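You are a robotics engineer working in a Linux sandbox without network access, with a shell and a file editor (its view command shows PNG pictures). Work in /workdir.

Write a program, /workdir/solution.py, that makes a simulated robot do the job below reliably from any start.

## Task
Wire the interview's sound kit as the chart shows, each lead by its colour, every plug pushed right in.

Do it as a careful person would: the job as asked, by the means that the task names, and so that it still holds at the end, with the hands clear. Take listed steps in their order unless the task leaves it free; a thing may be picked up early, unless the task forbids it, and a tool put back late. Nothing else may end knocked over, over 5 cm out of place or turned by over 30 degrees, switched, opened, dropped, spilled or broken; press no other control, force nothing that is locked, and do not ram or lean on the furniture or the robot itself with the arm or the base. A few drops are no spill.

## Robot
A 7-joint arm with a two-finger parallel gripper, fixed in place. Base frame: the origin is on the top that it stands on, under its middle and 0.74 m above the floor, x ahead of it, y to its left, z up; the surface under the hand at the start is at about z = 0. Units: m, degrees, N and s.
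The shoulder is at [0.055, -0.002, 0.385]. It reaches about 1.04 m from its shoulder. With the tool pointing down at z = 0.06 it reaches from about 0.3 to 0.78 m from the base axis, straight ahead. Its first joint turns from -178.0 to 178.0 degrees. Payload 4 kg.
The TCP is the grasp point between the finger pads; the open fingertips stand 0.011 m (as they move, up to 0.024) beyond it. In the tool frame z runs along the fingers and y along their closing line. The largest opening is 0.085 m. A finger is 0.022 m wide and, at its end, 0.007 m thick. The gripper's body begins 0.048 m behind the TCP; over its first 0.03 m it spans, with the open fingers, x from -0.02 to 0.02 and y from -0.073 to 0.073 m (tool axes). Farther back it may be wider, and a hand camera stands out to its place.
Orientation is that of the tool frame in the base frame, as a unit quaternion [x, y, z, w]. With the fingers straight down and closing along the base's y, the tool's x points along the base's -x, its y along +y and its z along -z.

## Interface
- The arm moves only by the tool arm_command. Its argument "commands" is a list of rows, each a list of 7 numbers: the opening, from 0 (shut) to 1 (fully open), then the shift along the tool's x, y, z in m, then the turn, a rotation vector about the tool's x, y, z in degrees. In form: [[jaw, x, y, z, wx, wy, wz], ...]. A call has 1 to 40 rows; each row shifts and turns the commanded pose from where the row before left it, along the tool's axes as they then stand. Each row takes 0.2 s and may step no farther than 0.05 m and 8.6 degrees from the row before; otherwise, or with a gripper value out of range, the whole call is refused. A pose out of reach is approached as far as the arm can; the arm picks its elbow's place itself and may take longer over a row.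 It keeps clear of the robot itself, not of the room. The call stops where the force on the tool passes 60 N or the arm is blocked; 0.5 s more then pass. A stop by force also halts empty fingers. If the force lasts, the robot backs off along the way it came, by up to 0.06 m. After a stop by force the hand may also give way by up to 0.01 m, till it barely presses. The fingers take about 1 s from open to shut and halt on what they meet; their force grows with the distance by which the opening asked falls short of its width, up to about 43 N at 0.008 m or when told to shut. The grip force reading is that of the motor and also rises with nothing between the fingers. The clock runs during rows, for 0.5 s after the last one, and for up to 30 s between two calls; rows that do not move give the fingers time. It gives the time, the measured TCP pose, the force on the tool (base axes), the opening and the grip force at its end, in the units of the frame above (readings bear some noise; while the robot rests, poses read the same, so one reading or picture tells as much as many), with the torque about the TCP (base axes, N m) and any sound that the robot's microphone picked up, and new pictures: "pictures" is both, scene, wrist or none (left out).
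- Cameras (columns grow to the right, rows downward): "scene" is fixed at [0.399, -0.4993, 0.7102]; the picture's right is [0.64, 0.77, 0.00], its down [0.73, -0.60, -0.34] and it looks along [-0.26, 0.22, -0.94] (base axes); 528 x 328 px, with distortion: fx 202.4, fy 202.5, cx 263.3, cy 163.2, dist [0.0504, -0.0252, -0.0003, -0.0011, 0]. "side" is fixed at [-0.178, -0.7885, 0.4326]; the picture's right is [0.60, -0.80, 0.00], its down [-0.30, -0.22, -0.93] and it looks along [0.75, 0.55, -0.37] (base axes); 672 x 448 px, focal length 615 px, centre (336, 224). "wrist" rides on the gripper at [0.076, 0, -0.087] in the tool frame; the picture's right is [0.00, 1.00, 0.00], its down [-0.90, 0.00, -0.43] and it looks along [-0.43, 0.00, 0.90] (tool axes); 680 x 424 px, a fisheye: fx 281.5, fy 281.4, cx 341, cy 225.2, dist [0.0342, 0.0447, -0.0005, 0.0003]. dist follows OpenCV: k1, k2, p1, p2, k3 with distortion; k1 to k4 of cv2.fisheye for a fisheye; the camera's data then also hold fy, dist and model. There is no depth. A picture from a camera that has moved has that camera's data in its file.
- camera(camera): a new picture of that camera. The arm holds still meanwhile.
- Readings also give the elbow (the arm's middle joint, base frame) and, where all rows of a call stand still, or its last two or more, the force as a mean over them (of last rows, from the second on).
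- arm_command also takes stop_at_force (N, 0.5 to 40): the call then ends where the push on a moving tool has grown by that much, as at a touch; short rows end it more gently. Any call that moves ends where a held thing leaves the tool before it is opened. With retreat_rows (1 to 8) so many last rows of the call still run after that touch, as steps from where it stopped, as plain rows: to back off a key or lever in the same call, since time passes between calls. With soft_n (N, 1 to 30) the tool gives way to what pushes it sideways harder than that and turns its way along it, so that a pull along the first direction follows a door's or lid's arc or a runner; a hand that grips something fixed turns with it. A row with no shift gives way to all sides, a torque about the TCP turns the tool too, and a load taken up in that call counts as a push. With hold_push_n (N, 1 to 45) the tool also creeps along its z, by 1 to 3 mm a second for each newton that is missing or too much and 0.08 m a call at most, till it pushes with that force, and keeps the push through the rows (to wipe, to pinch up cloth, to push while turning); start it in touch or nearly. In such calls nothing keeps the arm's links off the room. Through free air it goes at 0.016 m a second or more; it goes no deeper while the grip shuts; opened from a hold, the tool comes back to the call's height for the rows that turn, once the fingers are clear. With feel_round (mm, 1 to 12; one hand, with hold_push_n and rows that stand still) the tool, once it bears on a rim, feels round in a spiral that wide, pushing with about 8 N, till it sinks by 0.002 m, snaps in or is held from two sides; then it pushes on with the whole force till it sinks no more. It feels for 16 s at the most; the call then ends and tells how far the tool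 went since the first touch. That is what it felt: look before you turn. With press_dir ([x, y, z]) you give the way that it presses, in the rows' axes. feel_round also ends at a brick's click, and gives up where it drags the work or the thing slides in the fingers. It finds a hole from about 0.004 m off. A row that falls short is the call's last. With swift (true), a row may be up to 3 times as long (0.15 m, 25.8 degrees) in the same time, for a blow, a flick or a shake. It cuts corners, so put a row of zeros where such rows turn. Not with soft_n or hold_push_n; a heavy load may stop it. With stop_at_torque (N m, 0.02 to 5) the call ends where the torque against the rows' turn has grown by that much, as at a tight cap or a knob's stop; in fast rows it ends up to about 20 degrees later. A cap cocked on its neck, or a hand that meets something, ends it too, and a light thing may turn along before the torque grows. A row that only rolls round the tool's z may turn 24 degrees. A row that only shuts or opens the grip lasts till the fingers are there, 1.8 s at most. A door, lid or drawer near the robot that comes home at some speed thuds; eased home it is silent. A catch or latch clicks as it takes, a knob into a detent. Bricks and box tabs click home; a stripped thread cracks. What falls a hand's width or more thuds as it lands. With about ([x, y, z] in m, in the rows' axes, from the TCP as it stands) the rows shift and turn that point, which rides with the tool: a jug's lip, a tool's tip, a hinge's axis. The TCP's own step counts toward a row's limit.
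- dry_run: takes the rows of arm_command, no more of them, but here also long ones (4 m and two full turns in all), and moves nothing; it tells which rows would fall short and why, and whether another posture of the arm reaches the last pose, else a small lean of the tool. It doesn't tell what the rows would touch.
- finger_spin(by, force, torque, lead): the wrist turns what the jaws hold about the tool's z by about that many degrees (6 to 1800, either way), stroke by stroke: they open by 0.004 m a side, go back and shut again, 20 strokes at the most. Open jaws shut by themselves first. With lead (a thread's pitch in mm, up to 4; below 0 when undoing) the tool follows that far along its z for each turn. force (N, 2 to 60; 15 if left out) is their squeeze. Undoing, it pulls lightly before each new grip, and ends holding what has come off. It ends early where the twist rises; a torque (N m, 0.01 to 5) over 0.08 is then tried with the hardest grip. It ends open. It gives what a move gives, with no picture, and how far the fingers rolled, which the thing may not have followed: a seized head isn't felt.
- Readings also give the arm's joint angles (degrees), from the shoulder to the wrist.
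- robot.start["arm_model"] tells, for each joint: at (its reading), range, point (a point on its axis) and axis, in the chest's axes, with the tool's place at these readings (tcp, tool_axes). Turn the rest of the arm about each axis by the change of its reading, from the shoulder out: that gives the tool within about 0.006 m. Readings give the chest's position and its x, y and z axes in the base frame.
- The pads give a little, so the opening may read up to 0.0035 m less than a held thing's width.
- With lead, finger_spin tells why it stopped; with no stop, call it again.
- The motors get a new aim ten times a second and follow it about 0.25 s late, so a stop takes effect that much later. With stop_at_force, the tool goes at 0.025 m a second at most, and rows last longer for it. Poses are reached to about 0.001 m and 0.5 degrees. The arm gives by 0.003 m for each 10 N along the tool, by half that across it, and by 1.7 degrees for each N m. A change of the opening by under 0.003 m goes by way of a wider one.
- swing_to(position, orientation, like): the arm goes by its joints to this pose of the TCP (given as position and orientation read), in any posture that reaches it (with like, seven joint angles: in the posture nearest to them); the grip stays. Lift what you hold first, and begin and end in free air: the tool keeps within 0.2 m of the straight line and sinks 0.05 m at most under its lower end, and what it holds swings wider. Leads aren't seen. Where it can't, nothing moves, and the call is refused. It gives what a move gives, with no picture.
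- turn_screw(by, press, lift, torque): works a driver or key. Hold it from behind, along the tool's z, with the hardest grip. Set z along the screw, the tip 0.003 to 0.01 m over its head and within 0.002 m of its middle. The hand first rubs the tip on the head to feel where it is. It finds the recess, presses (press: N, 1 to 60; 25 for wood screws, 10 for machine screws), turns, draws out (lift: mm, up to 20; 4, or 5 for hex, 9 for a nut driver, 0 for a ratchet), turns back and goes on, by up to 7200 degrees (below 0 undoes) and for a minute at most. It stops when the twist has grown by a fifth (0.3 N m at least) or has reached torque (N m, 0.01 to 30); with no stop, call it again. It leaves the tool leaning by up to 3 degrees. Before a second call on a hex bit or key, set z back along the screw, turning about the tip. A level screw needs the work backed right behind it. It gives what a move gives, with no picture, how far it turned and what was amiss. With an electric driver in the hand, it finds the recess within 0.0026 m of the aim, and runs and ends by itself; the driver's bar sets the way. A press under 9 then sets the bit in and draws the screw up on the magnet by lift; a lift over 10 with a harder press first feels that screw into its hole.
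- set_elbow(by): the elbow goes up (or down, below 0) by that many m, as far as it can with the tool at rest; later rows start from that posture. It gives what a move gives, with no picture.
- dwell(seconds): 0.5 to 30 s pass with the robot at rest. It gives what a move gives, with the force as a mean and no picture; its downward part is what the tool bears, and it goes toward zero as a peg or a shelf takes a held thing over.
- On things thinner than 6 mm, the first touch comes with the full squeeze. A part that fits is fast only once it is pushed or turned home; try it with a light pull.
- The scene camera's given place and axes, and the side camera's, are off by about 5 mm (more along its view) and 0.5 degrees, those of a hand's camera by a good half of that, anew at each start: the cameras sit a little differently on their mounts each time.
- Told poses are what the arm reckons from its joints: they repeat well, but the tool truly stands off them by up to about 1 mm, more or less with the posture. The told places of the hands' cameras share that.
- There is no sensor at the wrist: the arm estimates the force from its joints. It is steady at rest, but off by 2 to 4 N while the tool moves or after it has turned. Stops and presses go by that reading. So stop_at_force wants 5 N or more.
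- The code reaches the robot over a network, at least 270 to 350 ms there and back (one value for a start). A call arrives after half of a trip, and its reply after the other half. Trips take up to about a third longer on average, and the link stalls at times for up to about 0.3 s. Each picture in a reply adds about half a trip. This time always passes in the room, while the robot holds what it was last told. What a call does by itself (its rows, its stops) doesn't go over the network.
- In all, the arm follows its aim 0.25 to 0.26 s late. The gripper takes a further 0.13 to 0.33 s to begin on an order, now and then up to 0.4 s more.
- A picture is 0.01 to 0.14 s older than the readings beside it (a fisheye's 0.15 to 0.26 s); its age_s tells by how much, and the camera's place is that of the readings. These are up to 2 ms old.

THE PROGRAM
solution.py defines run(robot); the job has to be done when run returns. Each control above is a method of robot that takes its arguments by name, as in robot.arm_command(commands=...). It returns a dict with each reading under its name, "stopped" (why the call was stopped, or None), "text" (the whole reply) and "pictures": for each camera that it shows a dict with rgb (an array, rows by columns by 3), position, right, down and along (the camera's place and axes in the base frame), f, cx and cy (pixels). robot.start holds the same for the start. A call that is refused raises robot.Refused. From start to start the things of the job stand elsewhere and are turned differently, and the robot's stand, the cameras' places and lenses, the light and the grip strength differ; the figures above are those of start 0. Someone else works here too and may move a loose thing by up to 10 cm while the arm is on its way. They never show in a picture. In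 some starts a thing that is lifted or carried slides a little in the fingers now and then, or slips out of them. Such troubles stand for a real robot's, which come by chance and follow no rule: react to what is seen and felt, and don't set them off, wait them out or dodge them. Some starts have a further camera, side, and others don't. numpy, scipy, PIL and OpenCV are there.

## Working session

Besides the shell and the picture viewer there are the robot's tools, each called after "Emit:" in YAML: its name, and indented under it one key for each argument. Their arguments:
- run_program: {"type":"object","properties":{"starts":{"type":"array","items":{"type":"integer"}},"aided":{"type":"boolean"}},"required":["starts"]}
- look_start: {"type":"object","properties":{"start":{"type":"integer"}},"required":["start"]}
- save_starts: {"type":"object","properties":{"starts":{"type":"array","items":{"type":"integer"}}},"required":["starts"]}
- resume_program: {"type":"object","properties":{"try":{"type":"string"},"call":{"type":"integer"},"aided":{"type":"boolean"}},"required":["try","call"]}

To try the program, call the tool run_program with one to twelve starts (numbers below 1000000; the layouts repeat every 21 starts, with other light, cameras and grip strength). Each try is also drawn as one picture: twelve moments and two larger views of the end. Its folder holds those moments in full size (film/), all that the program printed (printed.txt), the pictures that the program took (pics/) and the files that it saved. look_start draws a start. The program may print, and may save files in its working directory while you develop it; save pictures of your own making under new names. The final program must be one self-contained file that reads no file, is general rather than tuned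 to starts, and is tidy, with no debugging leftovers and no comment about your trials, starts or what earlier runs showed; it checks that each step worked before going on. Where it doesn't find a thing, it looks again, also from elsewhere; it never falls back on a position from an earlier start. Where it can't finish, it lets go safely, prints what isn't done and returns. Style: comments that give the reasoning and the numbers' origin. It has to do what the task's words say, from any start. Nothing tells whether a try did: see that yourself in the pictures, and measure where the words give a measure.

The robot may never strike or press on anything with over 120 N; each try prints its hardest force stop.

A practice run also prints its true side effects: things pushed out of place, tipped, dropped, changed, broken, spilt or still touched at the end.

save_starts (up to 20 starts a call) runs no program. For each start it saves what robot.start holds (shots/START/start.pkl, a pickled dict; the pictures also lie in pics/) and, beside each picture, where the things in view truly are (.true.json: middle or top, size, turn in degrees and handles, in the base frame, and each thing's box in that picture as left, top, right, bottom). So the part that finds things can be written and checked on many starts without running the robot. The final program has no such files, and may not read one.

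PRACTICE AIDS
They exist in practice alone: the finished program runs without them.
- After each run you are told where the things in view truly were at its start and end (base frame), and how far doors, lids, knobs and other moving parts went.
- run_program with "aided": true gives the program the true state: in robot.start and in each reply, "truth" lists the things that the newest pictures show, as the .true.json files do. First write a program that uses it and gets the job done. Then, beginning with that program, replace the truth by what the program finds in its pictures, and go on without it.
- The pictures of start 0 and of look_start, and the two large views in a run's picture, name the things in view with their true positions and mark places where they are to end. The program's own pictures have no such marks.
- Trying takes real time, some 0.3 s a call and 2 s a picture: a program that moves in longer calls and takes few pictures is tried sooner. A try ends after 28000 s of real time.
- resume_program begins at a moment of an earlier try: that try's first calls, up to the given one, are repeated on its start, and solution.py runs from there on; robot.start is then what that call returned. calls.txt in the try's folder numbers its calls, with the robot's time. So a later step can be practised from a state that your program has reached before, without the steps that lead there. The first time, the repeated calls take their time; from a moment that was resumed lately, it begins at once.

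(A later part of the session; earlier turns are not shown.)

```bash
        view = self.view_of(self.picture('wrist')).shifted(self.camera_offset)
        dump(view, self)  #DBG
        return TableView(view, self.position, self.axes, self.gap)
def dump(view, arm):  #DBG
    import pickle  #DBG
    arm.looks = getattr(arm, 'looks', 0) + 1  #DBG
    note('   look', arm.looks)  #DBG
    pickle.dump((view.picture, view.position, view.axes, arm.position, arm.axes, arm.gap, arm.origin, arm.yaw), open(f'look{arm.looks:03d}.pkl', 'wb'))  #DBG
EOF
python3 - <<'EOF'
s=open('/workdir/src/p3_leads.py').read()
s=s.replace('''    seen = [(table.view, *table.evidence(plug.lead.colour, points)) for table in table_views]
''','''    nearest = sorted(table_views, key=lambda table: np.linalg.norm(table.view.position - plug.middle))
    seen = [(table.view, *table.evidence(plug.lead.colour, points)) for table in nearest[:2]]
''')
s=s.replace('''    thin = np.interp(back, [BODY_END, BOOT_END, BOOT_END + 0.001], [0.004, 0.0027, CABLE_RADIUS])
''','''    thin = plug.radius_at(-np.maximum(back, BODY_END + 0.001))
''')
s=s.replace('''def find_plugs(table_views, lead, x_range=(-0.45, 0.6), y_range=(TABLE_FRONT, 0)):
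    """The lead's plugs that lie on the table, as (misfit, plug), the best first."""
    step = 0.0015
    level = grid(lead.radius * UP, X, Y, x_range, y_range, step)
    shares, weights = np.moveaxis([table.evidence(lead.colour, level) for table in table_views], 1, 0)
''','''def find_plugs(table_views, lead):
    """The lead's plugs that lie on the table, the best fitting first."""
    step = 0.002
    level = grid(lead.radius * UP, X, Y, TABLE_SPAN, (TABLE_FRONT, 0), step)
    shares, weights = np.moveaxis([table.evidence(lead.colour, level) for table in table_views], 1, 0)
    weights = weights * [abs(level[..., 0] - table.view.position[0]) < SIGHT for table in table_views]
''')
s=s.replace("peaks = np.argwhere((best == maximum_filter(best, 7)) & (best > 0.45))","peaks = np.argwhere((best == maximum_filter(best, 5)) & (best > 0.45))")
s=s.replace('''    return sorted(found, key=lambda pair: pair[0])
''','''    return [plug for _, plug in sorted(found, key=lambda pair: pair[0])]


def find_cables(table_views):
    """For each colour, the points in front of the row that have it in all views of them."""
    space = np.array([grid(height * UP, X, Y, TABLE_SPAN, (TABLE_FRONT, -0.006), 0.002)
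                      for height in steps(CABLE_RADIUS, SOCKET_HEIGHT + 0.008, 0.004)])
    bits = {colour: 1 << index for index, colour in enumerate(COLOURS)}
    hidden = 1 << len(COLOURS)
    possible = np.full(space.shape[:-1], hidden - 1, np.uint8)
    witnesses = np.zeros_like(possible)
    for table in table_views:
        labels = sum(bit * (table.share[colour] > 0.25) for colour, bit in bits.items())
        labels = np.where(table.clear > 0, labels, 2 * hidden - 1).astype(np.uint8)
        near = abs(space[0, 0, :, 0] - table.view.position[0]) < SIGHT
        column, row = np.moveaxis(table.view.project(space[:, :, near]).round().astype(int), -1, 0)
        seen = labels[row.clip(0, labels.shape[0] - 1), column.clip(0, labels.shape[1] - 1)]
        possible[:, :, near] &= seen
        witnesses[:, :, near] += seen < hidden
    return {colour: space[(possible & bit > 0) & (witnesses >= 2)] for colour, bit in bits.items()}


# Where the TCP stands for a survey.  Every place is seen from two of these, and as they
# zigzag, a cable that runs along the row shows its height too.
SURVEY_STATIONS = np.array([(-0.25, -0.16, 0.22), (-0.11, -0.11, 0.22), (0.03, -0.16, 0.22),
                            (0.17, -0.11, 0.22), (0.31, -0.16, 0.22)])


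def look_along(arm, stations):
    """Views from these stations, taken from the nearer end."""
    ends = np.linalg.norm(stations[[0, -1]] - arm.position, axis=1)
    views = []
    for station in stations[::1 if ends[0] < ends[1] else -1]:
        arm.move(station, arm.within_reach(station, Attitude(0, 0, 0)), step=0.04)
        views.append(arm.look())
    return views


class Scene:
    """What a survey shows: the loose plugs, and the cables as points of each colour."""

    def __init__(self, table_views, seated):
        self.seated = set(seated)
        self.cables = find_cables(table_views)
        self.plugs = []
        for lead in CHART:
            if self.free_sockets(lead):
                self.plugs += find_plugs(table_views, lead)[:len(self.free_sockets(lead))]
        for plug in self.plugs:
            # Points in line with a plug and the nearest camera are that plug itself.
            camera = min((table.view.position for table in table_views),
                         key=lambda position: np.linalg.norm(position - plug.middle))
            points = self.cables[plug.lead.colour]
            rays = points - camera
            forward, aside = plug.local(points + rays * (plug.lead.radius - points[:, 2:]) / rays[:, 2:])
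            self.cables[plug.lead.colour] = points[(forward > 0.012) | (forward < -BOOT_END - 0.002)
                                                   | (aside > plug.lead.radius + 0.004)]
        self.fixed = np.vstack([np.zeros((0, 3))] + [plug_in(name).surface() for name in seated])

    def free_sockets(self, lead):
        return [name for name in lead.sockets if name not in self.seated]

    def mate_of(self, plug):
        """The plug at the lead's other end, if that is home or in sight."""
        mates = [plug_in(name) for name in plug.lead.sockets if name in self.seated]
        mates += [other for other in self.plugs if other.lead == plug.lead and other is not plug]
        return mates[0] if mates else None

    def foreign_to(self, plug):
        """Points of all other plugs and of the other leads' cables."""
        return np.vstack([self.fixed] + [other.surface() for other in self.plugs if other is not plug]
                         + [self.cables[colour] for colour in COLOURS if colour != plug.lead.colour])
''')
s=s.replace('''COLOURS = [lead.colour for lead in CHART]
''','''COLOURS = [lead.colour for lead in CHART]
TABLE_SPAN = (-0.48, 0.62)
# Farther than this to a camera's side, a cable is under two pixels wide.
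SIGHT = 0.40
''')
open('/workdir/src/p3_leads.py','w').write(s)
EOF
cat > src/p4_plan.py <<'EOF'
# --------------------------------------------------------------------------- planning

# Held this far behind its shoulder, a plug that is home leaves the pads 0.005 off the nut.
HOLD = -0.016
TABLE_MARGIN = 0.0006
HOVER = 0.05


class Grasp(namedtuple('Grasp', 'plug forward skew pitch roll spare')):
    """A grip on a lying plug, or on its cable, forward of the shoulder.  skew turns the
    hand against the plug; spare is the room on either side between it and the open pads."""

    @property
    def attitude(self):
        return Attitude(self.plug.heading + self.skew, self.pitch, self.roll)

    @property
    def width(self):
        under_pads = self.forward + np.linspace(-PAD_HALF_WIDTH, PAD_HALF_WIDTH, 5)
        return 2 * self.plug.radius_at(under_pads).max()

    @property
    def opening(self):
        skew = np.radians(self.skew)
        return (self.width + 2 * PAD_HALF_WIDTH * abs(np.sin(skew))) / abs(np.cos(skew)) + 2 * self.spare

    @property
    def position(self):
        """The TCP at which the shut fingers' lowest corner is just off the table."""
        axes = self.attitude.axes()
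        corner = np.array([PAD_HALF_WIDTH, self.width / 2 + PAD_THICKNESS, fingertip(self.width)])
        height = TABLE_MARGIN + corner @ abs(axes[2])
        point = self.plug.at(self.forward)
        return point + axes[:, 2] * (height - point[2]) / axes[2, 2]

    @property
    def hover(self):
        return self.position - HOVER * self.attitude.axes()[:, 2]

    def meets(self, points):
        """Which points the hand, coming down along its fingers, takes between the pads,
        lands on with them, or brushes with what is farther up."""
        x, y, z = ((points - self.position) @ self.attitude.axes()).T
        x, outward, up = abs(x), abs(y) - self.opening / 2, fingertip(self.opening) - z
        in_line = x < PAD_HALF_WIDTH + 0.002
        between = in_line & (outward < -0.001)
        under = in_line & ~between & (outward < PAD_THICKNESS + 0.001)
        brushed = ((in_line & (outward < 0.018) & (up > 0.007))
                   | ((x < 0.022) & (outward < 0.037) & (up > 0.032)))
        return between, under, brushed & ~between & ~under


def nearby(points, plug):
    return points[np.linalg.norm(points - plug.middle, axis=1) < 0.12]


def insertion_attitude(arm, pitch, name):
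    """The least rolled attitude in which a plug gripped with this pitch goes home."""
    for roll in sorted(steps(-10, 26, 2), key=abs):
        attitude = Attitude(0, pitch, roll)
        position = plug_in(name).at(HOLD) - fingertip(0.012) * attitude.axes()[:, 2]
        if (arm.can_stand(position, attitude) and arm.reaches(position + [0, -0.06, 0.03], attitude)):
            return attitude
    return None


def clean_grasp(arm, scene, plug, name):
    """(cost, grasp) that takes the plug alone and lets it be put into that socket, or None.

    The less the hand leans, the more of the pads bears on the plug.
    """
    points = nearby(np.vstack([scene.foreign_to(plug), scene.cables[plug.lead.colour]]), plug)
    forward, aside = plug.local(points)
    # What lies under a plug tilts it, and what lies over it would be lifted along.
    crossing = (forward > -BOOT_END + 0.004) & (forward < plug.lead.pin_length + 0.001)
    if (crossing & (aside < plug.radius_at(forward) + 0.001)).sum() > 2:
        return None
    pitches = [pitch for pitch in (12, 18, 24, 30) if insertion_attitude(arm, pitch, name)]
    choices = sorted((pitch / 100 + abs(roll) / 40 + 0.1 * (spare < 0.004), pitch, roll, spare)
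                     for pitch in pitches for roll in (0, 4, -4, 8, -8) for spare in (0.004, 0.0025))
    for cost, pitch, roll, spare in choices:
        grasp = Grasp(plug, HOLD, 0, pitch, roll, spare)
        between, under, brushed = grasp.meets(points)
        if ((between | under).sum() <= 2 and not np.any(grasp.meets(scene.fixed))
                and arm.can_stand(grasp.position, grasp.attitude)):
            return cost + 0.2 * brushed.any(), grasp
    return None


def any_grasp(arm, scene, plug, shunned=()):
    """(cost, grasp) that is good enough to move the plug along the table, or None.

    A cable that hangs over the place may come between the fingers: it springs back when
    they let go.  Grips at the shunned distances from the shoulder count as worse.
    """
    foreign, own = nearby(scene.foreign_to(plug), plug), nearby(scene.cables[plug.lead.colour], plug)
    places = {HOLD: 0, -0.028: 0.1, -0.043: 0.3, -0.058: 0.5, -0.075: 0.7}
    if plug.lead.pin_length > 2 * PAD_HALF_WIDTH:
        places[0.016] = 0.3
    choices = sorted((cost + (forward in shunned) + abs(pitch - 8) / 100 + abs(roll) / 40
                      + min(abs(skew), 40) / 100, forward, skew, pitch, roll)
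                     for forward, cost in places.items()
                     for skew in (0, 35, -35, -np.copysign(180, plug.heading))
                     for pitch in (8, 0, 20, 32, 44, -12, -24, -36) for roll in (0, 8, -8, 14, 19))
    best = None
    for cost, *choice in choices:
        grasp = Grasp(plug, *choice, 0.003)
        if best and cost > best[0]:
            break
        # The lower finger lands first, and the upper one still has to get below the middle.
        if (grasp.width / 2 + PAD_THICKNESS) * np.sin(np.radians(abs(grasp.roll))) > grasp.width / 2 - 0.001:
            continue
        if not arm.reaches(grasp.position, grasp.attitude) or np.any(grasp.meets(scene.fixed)):
            continue
        between, under, _ = grasp.meets(foreign)
        own_between, own_under, _ = grasp.meets(own)
        if grasp.forward < -BOOT_END - 0.005 and not own_between.any():
            continue
        low = foreign[:, 2] < 0.012
        cost += (min(((between | under) & low).sum() + own_under.sum(), 20) / 10
                 + min((under & ~low).sum(), 20) / 50 + 0.2 * between.any())
        if (not best or cost < best[0]) and hand_is_clear(grasp.position, grasp.attitude):
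            best = (cost, grasp)
    return best


def cable_course(plug, mate):
    """About where the stiff cable runs between two plugs: a curve of its length that
    leaves both in line.  Without a mate, only its straight beginning is known."""
    if mate is None:
        return np.array([plug.at(-back) for back in steps(0, 0.13, 0.005)])
    t = np.linspace(0, 1, 60)[:, None]
    curves = [(1 - t) ** 3 * plug.tail + 3 * (1 - t) ** 2 * t * plug.at(-BOOT_END - handle)
              + 3 * (1 - t) * t ** 2 * mate.at(-BOOT_END - handle) + t ** 3 * mate.tail
              for handle in steps(0.02, 0.26, 0.02)]
    curve = min(curves, key=lambda one: abs(np.linalg.norm(np.diff(one, axis=0), axis=1).sum() - CABLE_LENGTH))
    return np.vstack([plug.shoulder, plug.middle, curve])


Insertion = namedtuple('Insertion', 'cost grasp name course covered')


def insertions(arm, scene):
    """All insertions that can be done now, each with the plugs that its cable would cover."""
    options = []
    for plug in scene.plugs:
        mate = scene.mate_of(plug)
        for name in scene.free_sockets(plug.lead):
            found = clean_grasp(arm, scene, plug, name)
            if not found:
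                continue
            cost, grasp = found
            start, end = plug.middle[0], SOCKET_X[name]
            cost += 2 * abs(end - start)
            course = cable_course(plug_in(name), mate)
            if len(scene.free_sockets(plug.lead)) == 2:
                # Rather finish a lead than begin one, and keep its loop free of twists.
                cost += 0.3
                if mate:
                    cost += 0.5 * ((start < mate.middle[0]) != (name == plug.lead.sockets[0]))
                    cost += 0.5 * (min(start, end) < mate.middle[0] < max(start, end))
            # Near the mate the course is the mate's own cable.
            covered = [other for other in scene.plugs if other is not plug and level_distance(
                np.array([other.middle, other.tip]), course[:len(course) // 3 if other is mate else None]).min() < 0.018]
            options.append(Insertion(cost + len(covered), grasp, name, course, covered))
    return options


def better_place(arm, scene, grasp, keep_off=None):
    """The same grasp with its plug at a near place that is free, within easy reach and
    off the points keep_off; None if there is none."""
    plug, mate = grasp.plug, scene.mate_of(grasp.plug)
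    heading = plug.heading - np.clip(plug.heading, -50, 50)
    middles = grid(plug.middle * [1, 0, 1], X, Y, (-0.21, 0.21), (-0.165, -0.075), 0.01).reshape(-1, 3)
    lengthwise = middles[:, None] + np.outer([-0.025, -0.01, 0.005, 0.02], ahead(heading))
    taken = np.vstack([scene.foreign_to(plug)] + ([] if keep_off is None else [keep_off]))
    room = level_distance(lengthwise, taken).min(1) if len(taken) else np.ones(len(middles))
    way = np.linalg.norm(middles - plug.middle, axis=1)
    own = [SOCKET_X[name] for name in scene.free_sockets(plug.lead)]
    others = [x for name, x in SOCKET_X.items() if name not in scene.seated and x not in own]
    costs = (4 * way + 100 * np.maximum(0.03 - room, 0) + 2 * abs(middles[:, :1] - own).min(1)
             + 0.15 * (abs(middles[:, :1] - others) < 0.02).any(1) + 5 * (way < 0.025))
    if mate and mate.shoulder[2] > 0.02:
        # The cable must stay slack, or it would pull the other plug out.
        costs += 10 * (np.linalg.norm(lengthwise[:, 0] - mate.tail, axis=1) > 0.75 * CABLE_LENGTH)
    for index in np.argsort(costs):
        there = Plug(plug.lead, middles[index] + ahead(heading) * BODY_END / 2, heading)
        next_grasp, placed = Grasp(there, HOLD, 0, 24, 4, 0), grasp._replace(plug=there)
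        if (arm.reaches(next_grasp.position + 0.01 * X, next_grasp.attitude)
                and arm.can_stand(placed.position, placed.attitude) and not np.any(placed.meets(scene.fixed))):
            return placed
    return None
EOF
cat > src/p5_act.py <<'EOF'
# ----------------------------------------------------------------------------- acting

# The arm's force reading wanders by up to 4 N on the move; a push of 12 N is a real one,
# and still well short of the 20 N that pull a plug out of its socket.
GUARD = 12
# A plug goes over its socket's catch at 11 to 15 N.
SEATING_FORCE = 24
# A carried plug passes over those that are home, and with the grip this far in front of
# the row the hand clears the devices whichever way it is turned.
CARRY_HEIGHT, CARRY_LINE = 0.065, -0.085
# The smallest pin finds its hole from 0.0013 off: rings of aims 0.0018 apart leave no gaps.
POKES = [np.zeros(3)] + [radius * turn(Y, angle) @ UP for radius, step in ((0.0018, 60), (0.0035, 30))
                         for angle in sorted(steps(-180, 180 - step, step), key=lambda a: -abs(np.cos(np.radians(a))))]


def let_go(arm, opening):
    """Open and draw the fingers back along themselves."""
    arm.move(arm.position, touching=True)
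    arm.set_opening(opening)
    away = arm.position - HOVER * arm.axes[:, 2]
    arm.travel((away, None), (np.r_[away[:2], max(away[2], 0.15)], None), step=0.02)


def take(arm, grasp):
    """Look at the plug from close by and grip it; returns the grasp as it was made, or
    None if the plug is no longer there or the fingers did not get it."""
    arm.opening = grasp.opening
    above = np.r_[grasp.hover[:2], 0.16]
    arm.travel((above, arm.within_reach(above, grasp.attitude)), (grasp.hover, grasp.attitude))
    plug, misfit = fit_plug([arm.look()], grasp.plug)
    note('hover', misfit, (plug.shoulder - grasp.plug.shoulder) * 1e3, plug.heading - grasp.plug.heading, (arm.position - grasp.hover) * 1e3)  #DBG
    if (misfit > 0.5 or np.linalg.norm(plug.middle - grasp.plug.middle) > 0.007
            or np.linalg.norm(arm.position - grasp.hover) > 0.005):
        let_go(arm, grasp.opening)
        return None
    grasp = grasp._replace(plug=plug)
    arm.travel((grasp.hover, grasp.attitude), (grasp.position, None), step=0.005, touching=True, stop_at_force=GUARD)
    if arm.position[2] < grasp.position[2] + 0.005:
        arm.set_opening(0)
        note('grip', grasp.width, arm.gap, (arm.position - grasp.position) * 1e3)  #DBG
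        if arm.gap > 0.0005:
            return grasp
    let_go(arm, grasp.opening)
    return None


def holds(arm, grasp):
    """Whether the plug, and nothing besides, is between the fingers."""
    return abs(arm.gap - grasp.width) < 0.0012


def put_down(arm, grasp, height):
    """Carry what is held, that much over the table, to the grasp's place and let go."""
    level = grasp.position[2] + height
    stations = [(np.r_[arm.position[:2], max(level, arm.position[2])], None),
                (np.r_[grasp.position[:2], level], grasp.attitude), (grasp.position + 0.001 * UP, None)]
    arm.travel(*stations, step=0.005, touching=True, stop_at_force=GUARD)
    let_go(arm, grasp.opening)


class HeldPlug:
    """A plug in the fingers, and what the hand does with it at a socket."""

    def __init__(self, arm, plug, name, attitude):
        self.arm, self.name, self.attitude = arm, name, attitude
        # The pads centre the plug and turn it parallel to themselves.
        self.tip_in_tool = (plug.tip - arm.position) @ arm.axes * [1, 0, 1]
        self.home = plug.lead.pin_length

    @property
    def tip(self):
        """Where the pin's tip is, from the socket's mouth."""
        return self.arm.position + self.arm.axes @ self.tip_in_tool - socket_place(self.name)

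    def station(self, tip):
        return socket_place(self.name) + tip - self.attitude.axes() @ self.tip_in_tool, self.attitude

    def carry(self):
        """Bring the pin before its socket; True if nothing held it up."""
        start, before = self.arm.position, self.station(-0.008 * Y)[0]
        height = before[2] + CARRY_HEIGHT - SOCKET_HEIGHT
        lifted = start - self.arm.axes[:, 2] * 0.02
        return self.arm.travel((lifted, None), (np.array([lifted[0], min(lifted[1], CARRY_LINE), height]), None),
                               (np.array([before[0], CARRY_LINE, height]), self.attitude),
                               (before, None), step=0.006, stop_at_force=GUARD)

    def find_hole(self, first_aim):
        """Poke at the socket until the pin goes in; True if it did.

        The arm gives about 0.001 for each newton, so an aim 0.008 deep bears but lightly
        on the rim.  Straight pokes, unlike rubbing, do not turn the plug in the fingers.
        """
        for offset in POKES:
            aim = first_aim + offset
            self.arm.travel(self.station(np.array([self.tip[0], -0.004, self.tip[2]])), self.station(aim - 0.004 * Y))
            if self.arm.gap < 0.008:
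                break
            self.arm.travel(self.station(aim - 0.004 * Y), self.station(aim + 0.008 * Y),
                            step=0.003, touching=True, stop_at_force=GUARD + 4)
            note('poke', aim * 1e3, np.round(self.tip * 1e3, 1))  #DBG
            if self.tip[1] > 0.004 or self.arm.heard('snap'):
                return True
        return False

    def push_home(self):
        """Push until the plug is over its catch; True if it snapped in or holds fast."""
        snapped = self.arm.heard('snap')
        for force in (SEATING_FORCE, SEATING_FORCE + 10):
            line = self.tip * [1, 0, 1]
            self.arm.travel(self.station(line + self.tip[1] * Y), self.station(line + (self.home + 0.001 * force) * Y),
                            step=0.003, touching=True, stop_at_force=force)
            snapped = snapped or self.arm.heard('snap')
            note('push', force, np.round(self.tip * 1e3, 1), snapped)  #DBG
            if snapped:
                return True
        # Without the sound, a light pull tells.
        self.arm.travel(self.station(line + (self.home - 0.007) * Y), step=0.002, touching=True)
        note('pull', np.round(self.tip * 1e3, 1))  #DBG
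        return abs(self.tip[1] - self.home) < 0.002

    def withdraw(self):
        self.arm.travel(self.station(self.tip * [1, 0, 1] - 0.03 * Y), step=0.005)


class Job:
    """Takes the steps one by one, each from a fresh look at the table."""

    def __init__(self, arm):
        self.arm = arm
        self.seated = set()
        # Where the holes turned out to be: the next pin is aimed at their median.
        self.hole_offsets = [np.zeros(3)]
        # For each colour since its last success: failed tries, and where it was gripped to be moved.
        self.failures = Counter()
        self.shifts = {colour: [] for colour in COLOURS}

    def insert(self, grasp, name):
        arm = self.arm
        grasp = take(arm, grasp)
        if not grasp:
            return False
        if not holds(arm, grasp):
            let_go(arm, grasp.opening)
            return False
        held = HeldPlug(arm, grasp.plug, name, insertion_attitude(arm, grasp.pitch, name))
        arm.look()  #DBG
        if held.carry() and holds(arm, grasp):
            arm.look()  #DBG
            if held.find_hole(np.median(self.hole_offsets, 0)):
                offset = held.tip * [1, 0, 1]
                if held.push_home():
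                    self.hole_offsets.append(offset)
                    let_go(arm, grasp.opening)
                    return True
            held.withdraw()
        # The plug has shifted in the fingers or something is in its way: lay it back, to be
        # gripped afresh.
        if arm.gap > 0.002:
            put_down(arm, grasp, CARRY_HEIGHT)
        else:
            let_go(arm, grasp.opening)
        return False

    def shift(self, scene, plugs, keep_off=None):
        """Move one of these plugs to a better place; False if none can be gripped."""
        options = [any_grasp(self.arm, scene, plug, self.shifts[plug.lead.colour][1:]) for plug in plugs]
        options = [(cost + 0.5 * len(self.shifts[grasp.plug.lead.colour]), grasp) for cost, grasp in filter(None, options)]
        for _, grasp in sorted(options, key=lambda option: option[0]):
            placed = better_place(self.arm, scene, grasp, keep_off)
            if placed:
                note('SHIFT', grasp.plug.lead.colour, round(_, 2), grasp.plug.middle, grasp[1:], '->', placed.plug.middle, placed.plug.heading)  #DBG
                self.shifts[grasp.plug.lead.colour].append(grasp.forward)
                self.failures[grasp.plug.lead.colour] = 0
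                if take(self.arm, grasp):
                    put_down(self.arm, placed, 0.016)
                return True
        return False

    def step(self, scene):
        """Do the most promising thing; False if there is nothing to be done."""
        # After two failures at one place, a plug is tried at another.
        options = [option for option in insertions(self.arm, scene) if self.failures[option.grasp.plug.lead.colour] < 2]
        note('SCENE', [(p.lead.colour, *np.round(p.middle[:2] * 1e3).astype(int).tolist(), round(p.heading)) for p in scene.plugs])  #DBG
        note('   options', [(o.grasp.plug.lead.colour, round(o.grasp.plug.middle[0] * 1e3), o.name, round(float(o.cost), 2)) for o in sorted(options, key=lambda o: o.cost)[:6]])  #DBG
        if not options:
            return self.shift(scene, scene.plugs)
        best = min(options, key=lambda option: option.cost)
        in_the_way = [plug for plug in best.covered if len(self.shifts[plug.lead.colour]) < 2]
        if self.shift(scene, in_the_way, best.course):
            return True
        colour = best.grasp.plug.lead.colour
        note('INSERT', best.name, best.grasp.plug.middle, best.grasp[1:])  #DBG
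        if self.insert(best.grasp, best.name):
            self.seated.add(best.name)
            self.failures[colour], self.shifts[colour] = 0, []
        else:
            note('FAILED', best.name)  #DBG
            self.failures[colour] += 1
        return True

    def inspect(self):
        """Look at the row from straight above, push home what stands out and forget what
        has come out; True if every plug that was put in is home."""
        views = look_along(self.arm, SURVEY_STATIONS * [1, 0, 1])
        all_home = True
        for name in sorted(self.seated, key=SOCKET_X.get):
            plug, misfit = fit_plug(views, plug_in(name))
            note('inspect', name, misfit, (plug.shoulder - socket_place(name)) * 1e3, plug.heading)  #DBG
            if misfit > 0.5 or abs(plug.shoulder[0] - SOCKET_X[name]) > 0.005:
                self.seated.remove(name)
                all_home = False
            elif plug.shoulder[1] < -0.0025:
                self.push_again(name, plug.shoulder[1])
                all_home = False
        return all_home

    def push_again(self, name, standing_out):
        arm, plug = self.arm, plug_in(name)
        plug = plug._replace(shoulder=plug.at(standing_out))
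        attitude = next(filter(None, (insertion_attitude(arm, pitch, name) for pitch in (12, 18, 24, 30))))
        along = attitude.axes()[:, 2]
        position = plug.at(HOLD) - (fingertip(0.012) - 0.002) * along
        arm.opening = opening = 2 * plug.lead.radius + 0.008
        arm.travel((position - 0.14 * along, attitude), (position - 0.03 * along, None))
        if arm.move(position, step=0.005, stop_at_force=GUARD):
            arm.set_opening(0)
            HeldPlug(arm, plug, name, attitude).push_home()
        let_go(arm, opening)

    def work(self):
        """True once all plugs have been seen to be home."""
        idle = 0
        for _ in range(60):
            if len(self.seated) == len(SOCKET_X):
                if self.inspect():
                    return True
                continue
            # When a survey has led nowhere, the next is made from other places.
            stations = SURVEY_STATIONS + [(0, 0, 0), (0.06, 0.04, -0.03), (-0.06, -0.06, 0.03)][idle % 3]
            idle = 0 if self.step(Scene(look_along(self.arm, stations), self.seated)) else idle + 1
            if idle == 6:
                break
        return False


def run(robot):
    arm = Arm(robot)
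    job = Job(arm)
    try:
        if not find_kit(arm):
            print('Not done: the sound kit was not found.')
            return
        done = job.work()
    except robot.Refused as refusal:
        print('The robot refused a move:', refusal)
        let_go(arm, max(arm.opening, 0.03))
        done = False
    missing = [f'{LEAD_OF[name].colour} into {name}' for name in SOCKET_X if name not in job.seated]
    print('All ten plugs are home.' if done else f'Not done: {", ".join(missing) or "a plug is not fully home"}.')
EOF
cat > dev/t.py <<'EOF'
import sys;sys.path.insert(0,'dev')
from off import *
import cProfile,pstats
prog.note=lambda *a:None
for d in sorted(glob.glob('runs/005*')):
    s=d.split('start')[1];P=[pic(f) for f in sorted(glob.glob(d+'/pics/*wrist.png'))];arm=Arm(R)
    sc,o,yaw=rough_kit([arm.view_of(pic(f)) for f in glob.glob(d+'/pics/000*png')]);arm.shift_frame(o,yaw)
    n,o,yaw=socket_row(arm.view_of(P[1]));arm.shift_frame(o,yaw)
    arm.camera_offset,o,yaw=calibrate([arm.view_of(P[k]) for k in (1,2,3,5,8,9,10)]);arm.shift_frame(o,yaw)
    t=time.time();T=[table_view(arm,p) for p in P[1:5]];t1=time.time()
    sc=Scene(T,set());t2=time.time()
    op=insertions(arm,sc);t3=time.time()
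    print(s,[(p.lead.colour, *np.round(p.middle[:2] * 1e3).astype(int).tolist(), round(p.heading)) for p in sc.plugs],{k:len(v) for k,v in sc.cables.items()})
    print('  ',[(o.grasp.plug.lead.colour, round(o.grasp.plug.middle[0] * 1e3), o.name, round(float(o.cost), 2),o.grasp[3:]) for o in sorted(op, key=lambda o: o.cost)])
    for p in sc.plugs:
        if not any(o.grasp.plug is p for o in op):
            g=any_grasp(arm,sc,p);b=g and better_place(arm,sc,g[1])
            print('   shift',p.lead.colour,p.middle*1e3,g and (round(g[0],2),g[1][1:]),b and (b.plug.middle*1e3,b.plug.heading))
    print('  t',t1-t,t2-t1,t3-t2,time.time()-t3)
print({n:[insertion_attitude(arm,p,n) for p in (12,18,24,30)] for n in ('HOST OUT','MIXER OUT','RECORDER OUT','SPEAKER IN')})
EOF
python3 dev/build.py && python3 dev/t.py
```

```text
0 [('red', -210, -108, -9), ('red', -152, -119, -9), ('yellow', -73, -71, -18), ('yellow', -17, -90, -18), ('black', 59, -63, 9), ('black', 118, -53, 9), ('blue', 225, -147, 7), ('blue', 165, -154, 7), ('green', 384, -78, 25), ('green', 437, -51, 25)] {'red': 293, 'yellow': 499, 'black': 445, 'blue': 273, 'green': 292}
   [('black', 59, 'MIXER POWER', 0.49, (12, 0, 0.004)), ('black', 118, 'BATTERY POWER', 1.5, (12, 0, 0.004)), ('black', 118, 'MIXER POWER', 1.61, (12, 0, 0.004)), ('black', 59, 'BATTERY POWER', 2.62, (12, 0, 0.004))]
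   shift red [-210.4 -108.4    7. ] (np.float64(0.0), (-0.016, 0, 8, 0, 0.003)) (array([-240.4, -105. ,    7. ]), np.float64(0.0))
   shift red [-151.5 -118.7    7. ] (np.float64(0.0), (-0.016, 0, 8, 0, 0.003)) (array([-181.5, -165. ,    7. ]), np.float64(0.0))
   shift yellow [-73.4 -70.9   7. ] (np.float64(0.0), (-0.016, 0, 8, 0, 0.003)) (array([-103.4,  -75. ,    7. ]), np.float64(0.0))
   shift yellow [-16.5 -89.8   7. ] (np.float64(0.0), (-0.016, 0, 8, 0, 0.003)) (array([ -26.5, -125. ,    7. ]), np.float64(0.0))
   shift blue [ 224.9 -147.1    6. ] (np.float64(0.0), (-0.016, 0, 8, 0, 0.003)) (array([244.9, -75. ,   6. ]), np.float64(0.0))
   shift blue [ 165.5 -154.2    6. ] (np.float64(0.0), (-0.016, 0, 8, 0, 0.003)) (array([195.5, -75. ,   6. ]), np.float64(0.0))
   shift green [383.6 -77.9   6. ] (np.float64(0.5), (-0.028, 0, -12, 8, 0.003)) (array([253.6, -75. ,   6. ]), np.float64(0.0))
   shift green [437.  -50.9   6. ] None None
  t 1.3953132629394531 11.890148639678955 0.5876469612121582 0.9248900413513184
14 [('red', -237, -92, -8), ('red', -297, -83, -7), ('yellow', -70, -69, 4), ('yellow', -10, -65, 1), ('black', 45, -58, -16), ('black', 103, -74, -15), ('blue', 117, -170, -21), ('blue', 173, -191, -20), ('green', 261, -222, -8), ('green', 320, -230, -8)] {'red': 729, 'yellow': 528, 'black': 872, 'blue': 212, 'green': 112}
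   [('black', 45, 'MIXER POWER', 0.46, (12, 0, 0.004)), ('blue', 173, 'RECORDER IN', 0.57, (12, 0, 0.004)), ('black', 103, 'BATTERY POWER', 1.53, (12, 0, 0.004)), ('black', 103, 'MIXER POWER', 1.58, (12, 0, 0.004)), ('blue', 173, 'MIXER OUT', 1.62, (12, 0, 0.004)), ('black', 45, 'BATTERY POWER', 1.65, (12, 0, 0.004))]
   shift red [-237.3  -92.2    7. ] (np.float64(0.0), (-0.016, 0, 8, 0, 0.003)) (array([-257.3, -115. ,    7. ]), np.float64(0.0))
   shift red [-296.6  -83.4    7. ] (np.float64(0.12), (-0.016, 0, 20, 0, 0.003)) (array([-276.6, -115. ,    7. ]), np.float64(0.0))
   shift yellow [-69.6 -69.2   7. ] (np.float64(0.0), (-0.016, 0, 8, 0, 0.003)) (array([-49.6, -95. ,   7. ]), np.float64(0.0))
   shift yellow [-10.3 -64.9   7. ] (np.float64(0.0), (-0.016, 0, 8, 0, 0.003)) (array([-20.3, -95. ,   7. ]), np.float64(0.0))
   shift blue [ 117.  -169.5    6. ] (np.float64(0.0), (-0.016, 0, 8, 0, 0.003)) (array([ 217., -155.,    6.]), np.float64(0.0))
   shift green [ 260.7 -221.8    6. ] (np.float64(0.2), (-0.016, 0, -12, 0, 0.003)) (array([ 220.7, -145. ,    6. ]), np.float64(0.0))
   shift green [ 320.1 -229.5    6. ] (np.float64(0.53), (-0.028, 0, 0, 14, 0.003)) (array([ 220.1, -155. ,    6. ]), np.float64(0.0))
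  t 0.2918527126312256 9.02201795578003 0.322277307510376 0.26836085319519043
16 [('red', -209, -82, -4), ('red', -150, -87, -4), ('yellow', -20, -97, 15), ('yellow', -75, -116, 20), ('black', 115, -137, -14), ('black', 54, -132, -5), ('blue', 138, -47, 3), ('blue', 77, -55, -3), ('green', 258, -106, -5), ('green', 318, -111, -6)] {'red': 427, 'yellow': 500, 'black': 577, 'blue': 330, 'green': 253}
   [('blue', 77, 'MIXER OUT', 0.43, (12, 0, 0.004)), ('black', 54, 'MIXER POWER', 0.48, (12, 0, 0.004)), ('black', 115, 'BATTERY POWER', 0.51, (12, 0, 0.004)), ('black', 115, 'MIXER POWER', 1.6, (12, 0, 0.004)), ('black', 54, 'BATTERY POWER', 1.63, (12, 0, 0.004)), ('blue', 77, 'RECORDER IN', 2.76, (12, 0, 0.004))]
   shift red [-209.3  -82.4    7. ] (np.float64(0.0), (-0.016, 0, 8, 0, 0.003)) (array([-239.3,  -95. ,    7. ]), np.float64(0.0))
   shift red [-149.7  -87.2    7. ] (np.float64(0.0), (-0.016, 0, 8, 0, 0.003)) (array([-129.7, -115. ,    7. ]), np.float64(0.0))
   shift yellow [-19.6 -97.3   7. ] (np.float64(0.0), (-0.016, 0, 8, 0, 0.003)) (array([ -19.6, -135. ,    7. ]), np.float64(0.0))
   shift yellow [ -75.4 -115.8    7. ] (np.float64(0.0), (-0.016, 0, 8, 0, 0.003)) (array([ -45.4, -155. ,    7. ]), np.float64(0.0))
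   shift blue [137.5 -47.2   6. ] (np.float64(0.0), (-0.016, 0, 8, 0, 0.003)) (array([187.5, -75. ,   6. ]), np.float64(0.0))
   shift green [ 257.8 -105.5    6. ] (np.float64(0.0), (-0.016, 0, 8, 0, 0.003)) (array([ 227.8, -105. ,    6. ]), np.float64(0.0))
   shift green [ 317.5 -111.     6. ] (np.float64(0.2), (-0.016, 0, 8, 8, 0.003)) (array([ 217.5, -115. ,    6. ]), np.float64(0.0))
  t 0.28441381454467773 8.402416229248047 0.29316210746765137 0.23544740676879883
3 [('red', -148, -177, -1), ('red', -83, -180, -4), ('yellow', -159, -64, -8), ('yellow', -102, -75, -10), ('black', -33, -72, -19), ('black', 24, -92, -19), ('blue', 208, -64, -13), ('blue', 267, -78, -14), ('green', 376, -150, -4), ('green', 317, -147, -4)] {'red': 274, 'yellow': 562, 'black': 553, 'blue': 346, 'green': 226}
   [('black', 24, 'BATTERY POWER', 0.69, (12, 0, 0.004)), ('blue', 208, 'MIXER OUT', 0.69, (12, 0, 0.004)), ('black', 24, 'MIXER POWER', 0.92, (12, 0, 0.004)), ('blue', 208, 'RECORDER IN', 1.0, (12, 0, 0.004)), ('black', -33, 'MIXER POWER', 1.53, (12, 0, 0.004)), ('black', -33, 'BATTERY POWER', 1.81, (12, 0, 0.004))]
   shift red [-148.4 -177.5    7. ] (np.float64(0.0), (-0.016, 0, 8, 0, 0.003)) (array([-218.4, -155. ,    7. ]), np.float64(0.0))
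   shift red [ -83.4 -180.4    7. ] (np.float64(0.7), (-0.075, 0, 8, 0, 0.003)) (array([-213.4, -145. ,    7. ]), np.float64(0.0))
   shift yellow [-159.5  -64.2    7. ] (np.float64(0.0), (-0.016, 0, 8, 0, 0.003)) (array([-179.5,  -85. ,    7. ]), np.float64(0.0))
   shift yellow [-102.3  -74.6    7. ] (np.float64(0.0), (-0.016, 0, 8, 0, 0.003)) (array([-112.3, -105. ,    7. ]), np.float64(0.0))
   shift blue [266.7 -78.4   6. ] (np.float64(0.0), (-0.016, 0, 8, 0, 0.003)) (array([246.7, -95. ,   6. ]), np.float64(0.0))
   shift green [ 376.4 -150.3    6. ] (np.float64(0.55), (-0.016, 0, -12, 14, 0.003)) (array([166.4, -75. ,   6. ]), np.float64(0.0))
   shift green [ 316.6 -147.1    6. ] (np.float64(0.28), (-0.016, 0, 0, 8, 0.003)) (array([ 136.6, -145. ,    6. ]), np.float64(0.0))
  t 0.2811710834503174 9.712996244430542 0.385267972946167 0.48076653480529785
30 [('red', -220, -118, 29), ('red', -267, -142, 31), ('yellow', -107, -111, 3), ('yellow', -162, -116, 1), ('black', 56, -64, 23), ('black', -13, -92, 29), ('blue', 165, -101, -38), ('blue', 114, -58, -31), ('green', 251, -78, 16), ('green', 309, -61, 15)] {'red': 448, 'yellow': 540, 'black': 452, 'blue': 422, 'green': 140}
   [('black', -13, 'MIXER POWER', 0.49, (12, 0, 0.004)), ('black', 56, 'MIXER POWER', 0.98, (12, 0, 0.004)), ('blue', 114, 'MIXER OUT', 1.5, (12, 0, 0.004)), ('blue', 165, 'RECORDER IN', 1.59, (12, 0, 0.004)), ('black', 56, 'BATTERY POWER', 1.63, (12, 0, 0.004)), ('green', 251, 'RECORDER OUT', 1.72, (12, 8, 0.004)), ('blue', 165, 'MIXER OUT', 2.61, (12, 0, 0.004)), ('blue', 114, 'RECORDER IN', 2.69, (12, 0, 0.004)), ('black', -13, 'BATTERY POWER', 2.77, (12, 0, 0.004))]
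   shift red [-219.6 -118.4    7. ] (np.float64(0.0), (-0.016, 0, 8, 0, 0.003)) (array([-209.6, -145. ,    7. ]), np.float64(0.0))
   shift red [-267.4 -142.2    7. ] (np.float64(0.0), (-0.016, 0, 8, 0, 0.003)) (array([-307.4, -165. ,    7. ]), np.float64(0.0))
   shift yellow [-107.4 -111.1    7. ] (np.float64(0.0), (-0.016, 0, 8, 0, 0.003)) (array([-117.4, -145. ,    7. ]), np.float64(0.0))
   shift yellow [-162.2 -116.5    7. ] (np.float64(0.0), (-0.016, 0, 8, 0, 0.003)) (array([-152.2, -145. ,    7. ]), np.float64(0.0))
   shift green [308.8 -61.3   6. ] (np.float64(0.28), (-0.016, 0, 0, 8, 0.003)) (array([198.8, -75. ,   6. ]), np.float64(0.0))
  t 0.2947554588317871 9.245558261871338 0.6631290912628174 0.29897093772888184
4 [('red', -245, -67, 23), ('red', -301, -90, 23), ('yellow', -83, -81, -5), ('yellow', -23, -86, -5), ('black', 70, -89, 30), ('black', 121, -58, 32), ('blue', 199, -108, -25), ('blue', 249, -138, -30), ('green', 434, -82, -21), ('green', 377, -62, -20)] {'red': 577, 'yellow': 500, 'black': 543, 'blue': 402, 'green': 217}
   [('blue', 249, 'RECORDER IN', 0.42, (12, 0, 0.004)), ('black', 121, 'BATTERY POWER', 0.5, (12, 0, 0.004)), ('black', 70, 'MIXER POWER', 0.51, (12, 0, 0.004)), ('black', 70, 'BATTERY POWER', 1.6, (12, 0, 0.004)), ('black', 121, 'MIXER POWER', 1.61, (12, 0, 0.004)), ('blue', 199, 'MIXER OUT', 1.67, (12, 0, 0.004)), ('blue', 199, 'RECORDER IN', 2.02, (12, 0, 0.004)), ('blue', 249, 'MIXER OUT', 2.77, (12, 0, 0.004))]
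   shift red [-245.4  -67.2    7. ] (np.float64(0.0), (-0.016, 0, 8, 0, 0.003)) (array([-255.4, -105. ,    7. ]), np.float64(0.0))
   shift red [-300.7  -90.     7. ] (np.float64(0.0), (-0.016, 0, 8, 0, 0.003)) (array([-280.7, -115. ,    7. ]), np.float64(0.0))
   shift yellow [-82.7 -81.2   7. ] (np.float64(0.0), (-0.016, 0, 8, 0, 0.003)) (array([-112.7,  -85. ,    7. ]), np.float64(0.0))
   shift yellow [-23.1 -86.5   7. ] (np.float64(0.0), (-0.016, 0, 8, 0, 0.003)) (array([ -23.1, -125. ,    7. ]), np.float64(0.0))
   shift green [433.8 -81.9   6. ] (np.float64(0.94), (-0.016, -35, 32, 14, 0.003)) (array([233.8, -75. ,   6. ]), np.float64(0.0))
   shift green [377.2 -61.8   6. ] (np.float64(0.35), (-0.016, 0, 8, 14, 0.003)) (array([237.2, -75. ,   6. ]), np.float64(0.0))
  t 0.32833051681518555 9.583703517913818 0.31101131439208984 0.4233119487762451
{'HOST OUT': [Attitude(heading=0, pitch=12, roll=np.float64(-2.0)), Attitude(heading=0, pitch=18, roll=np.float64(0.0)), Attitude(heading=0, pitch=24, roll=np.float64(0.0)), Attitude(heading=0, pitch=30, roll=np.float64(0.0))], 'MIXER OUT': [Attitude(heading=0, pitch=12, roll=np.float64(0.0)), Attitude(heading=0, pitch=18, roll=np.float64(0.0)), Attitude(heading=0, pitch=24, roll=np.float64(0.0)), Attitude(heading=0, pitch=30, roll=np.float64(0.0))], 'RECORDER OUT': [Attitude(heading=0, pitch=12, roll=np.float64(8.0)), Attitude(heading=0, pitch=18, roll=np.float64(10.0)), Attitude(heading=0, pitch=24, roll=np.float64(14.0)), Attitude(heading=0, pitch=30, roll=np.float64(20.0))], 'SPEAKER IN': [None, None, None, None]}
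```

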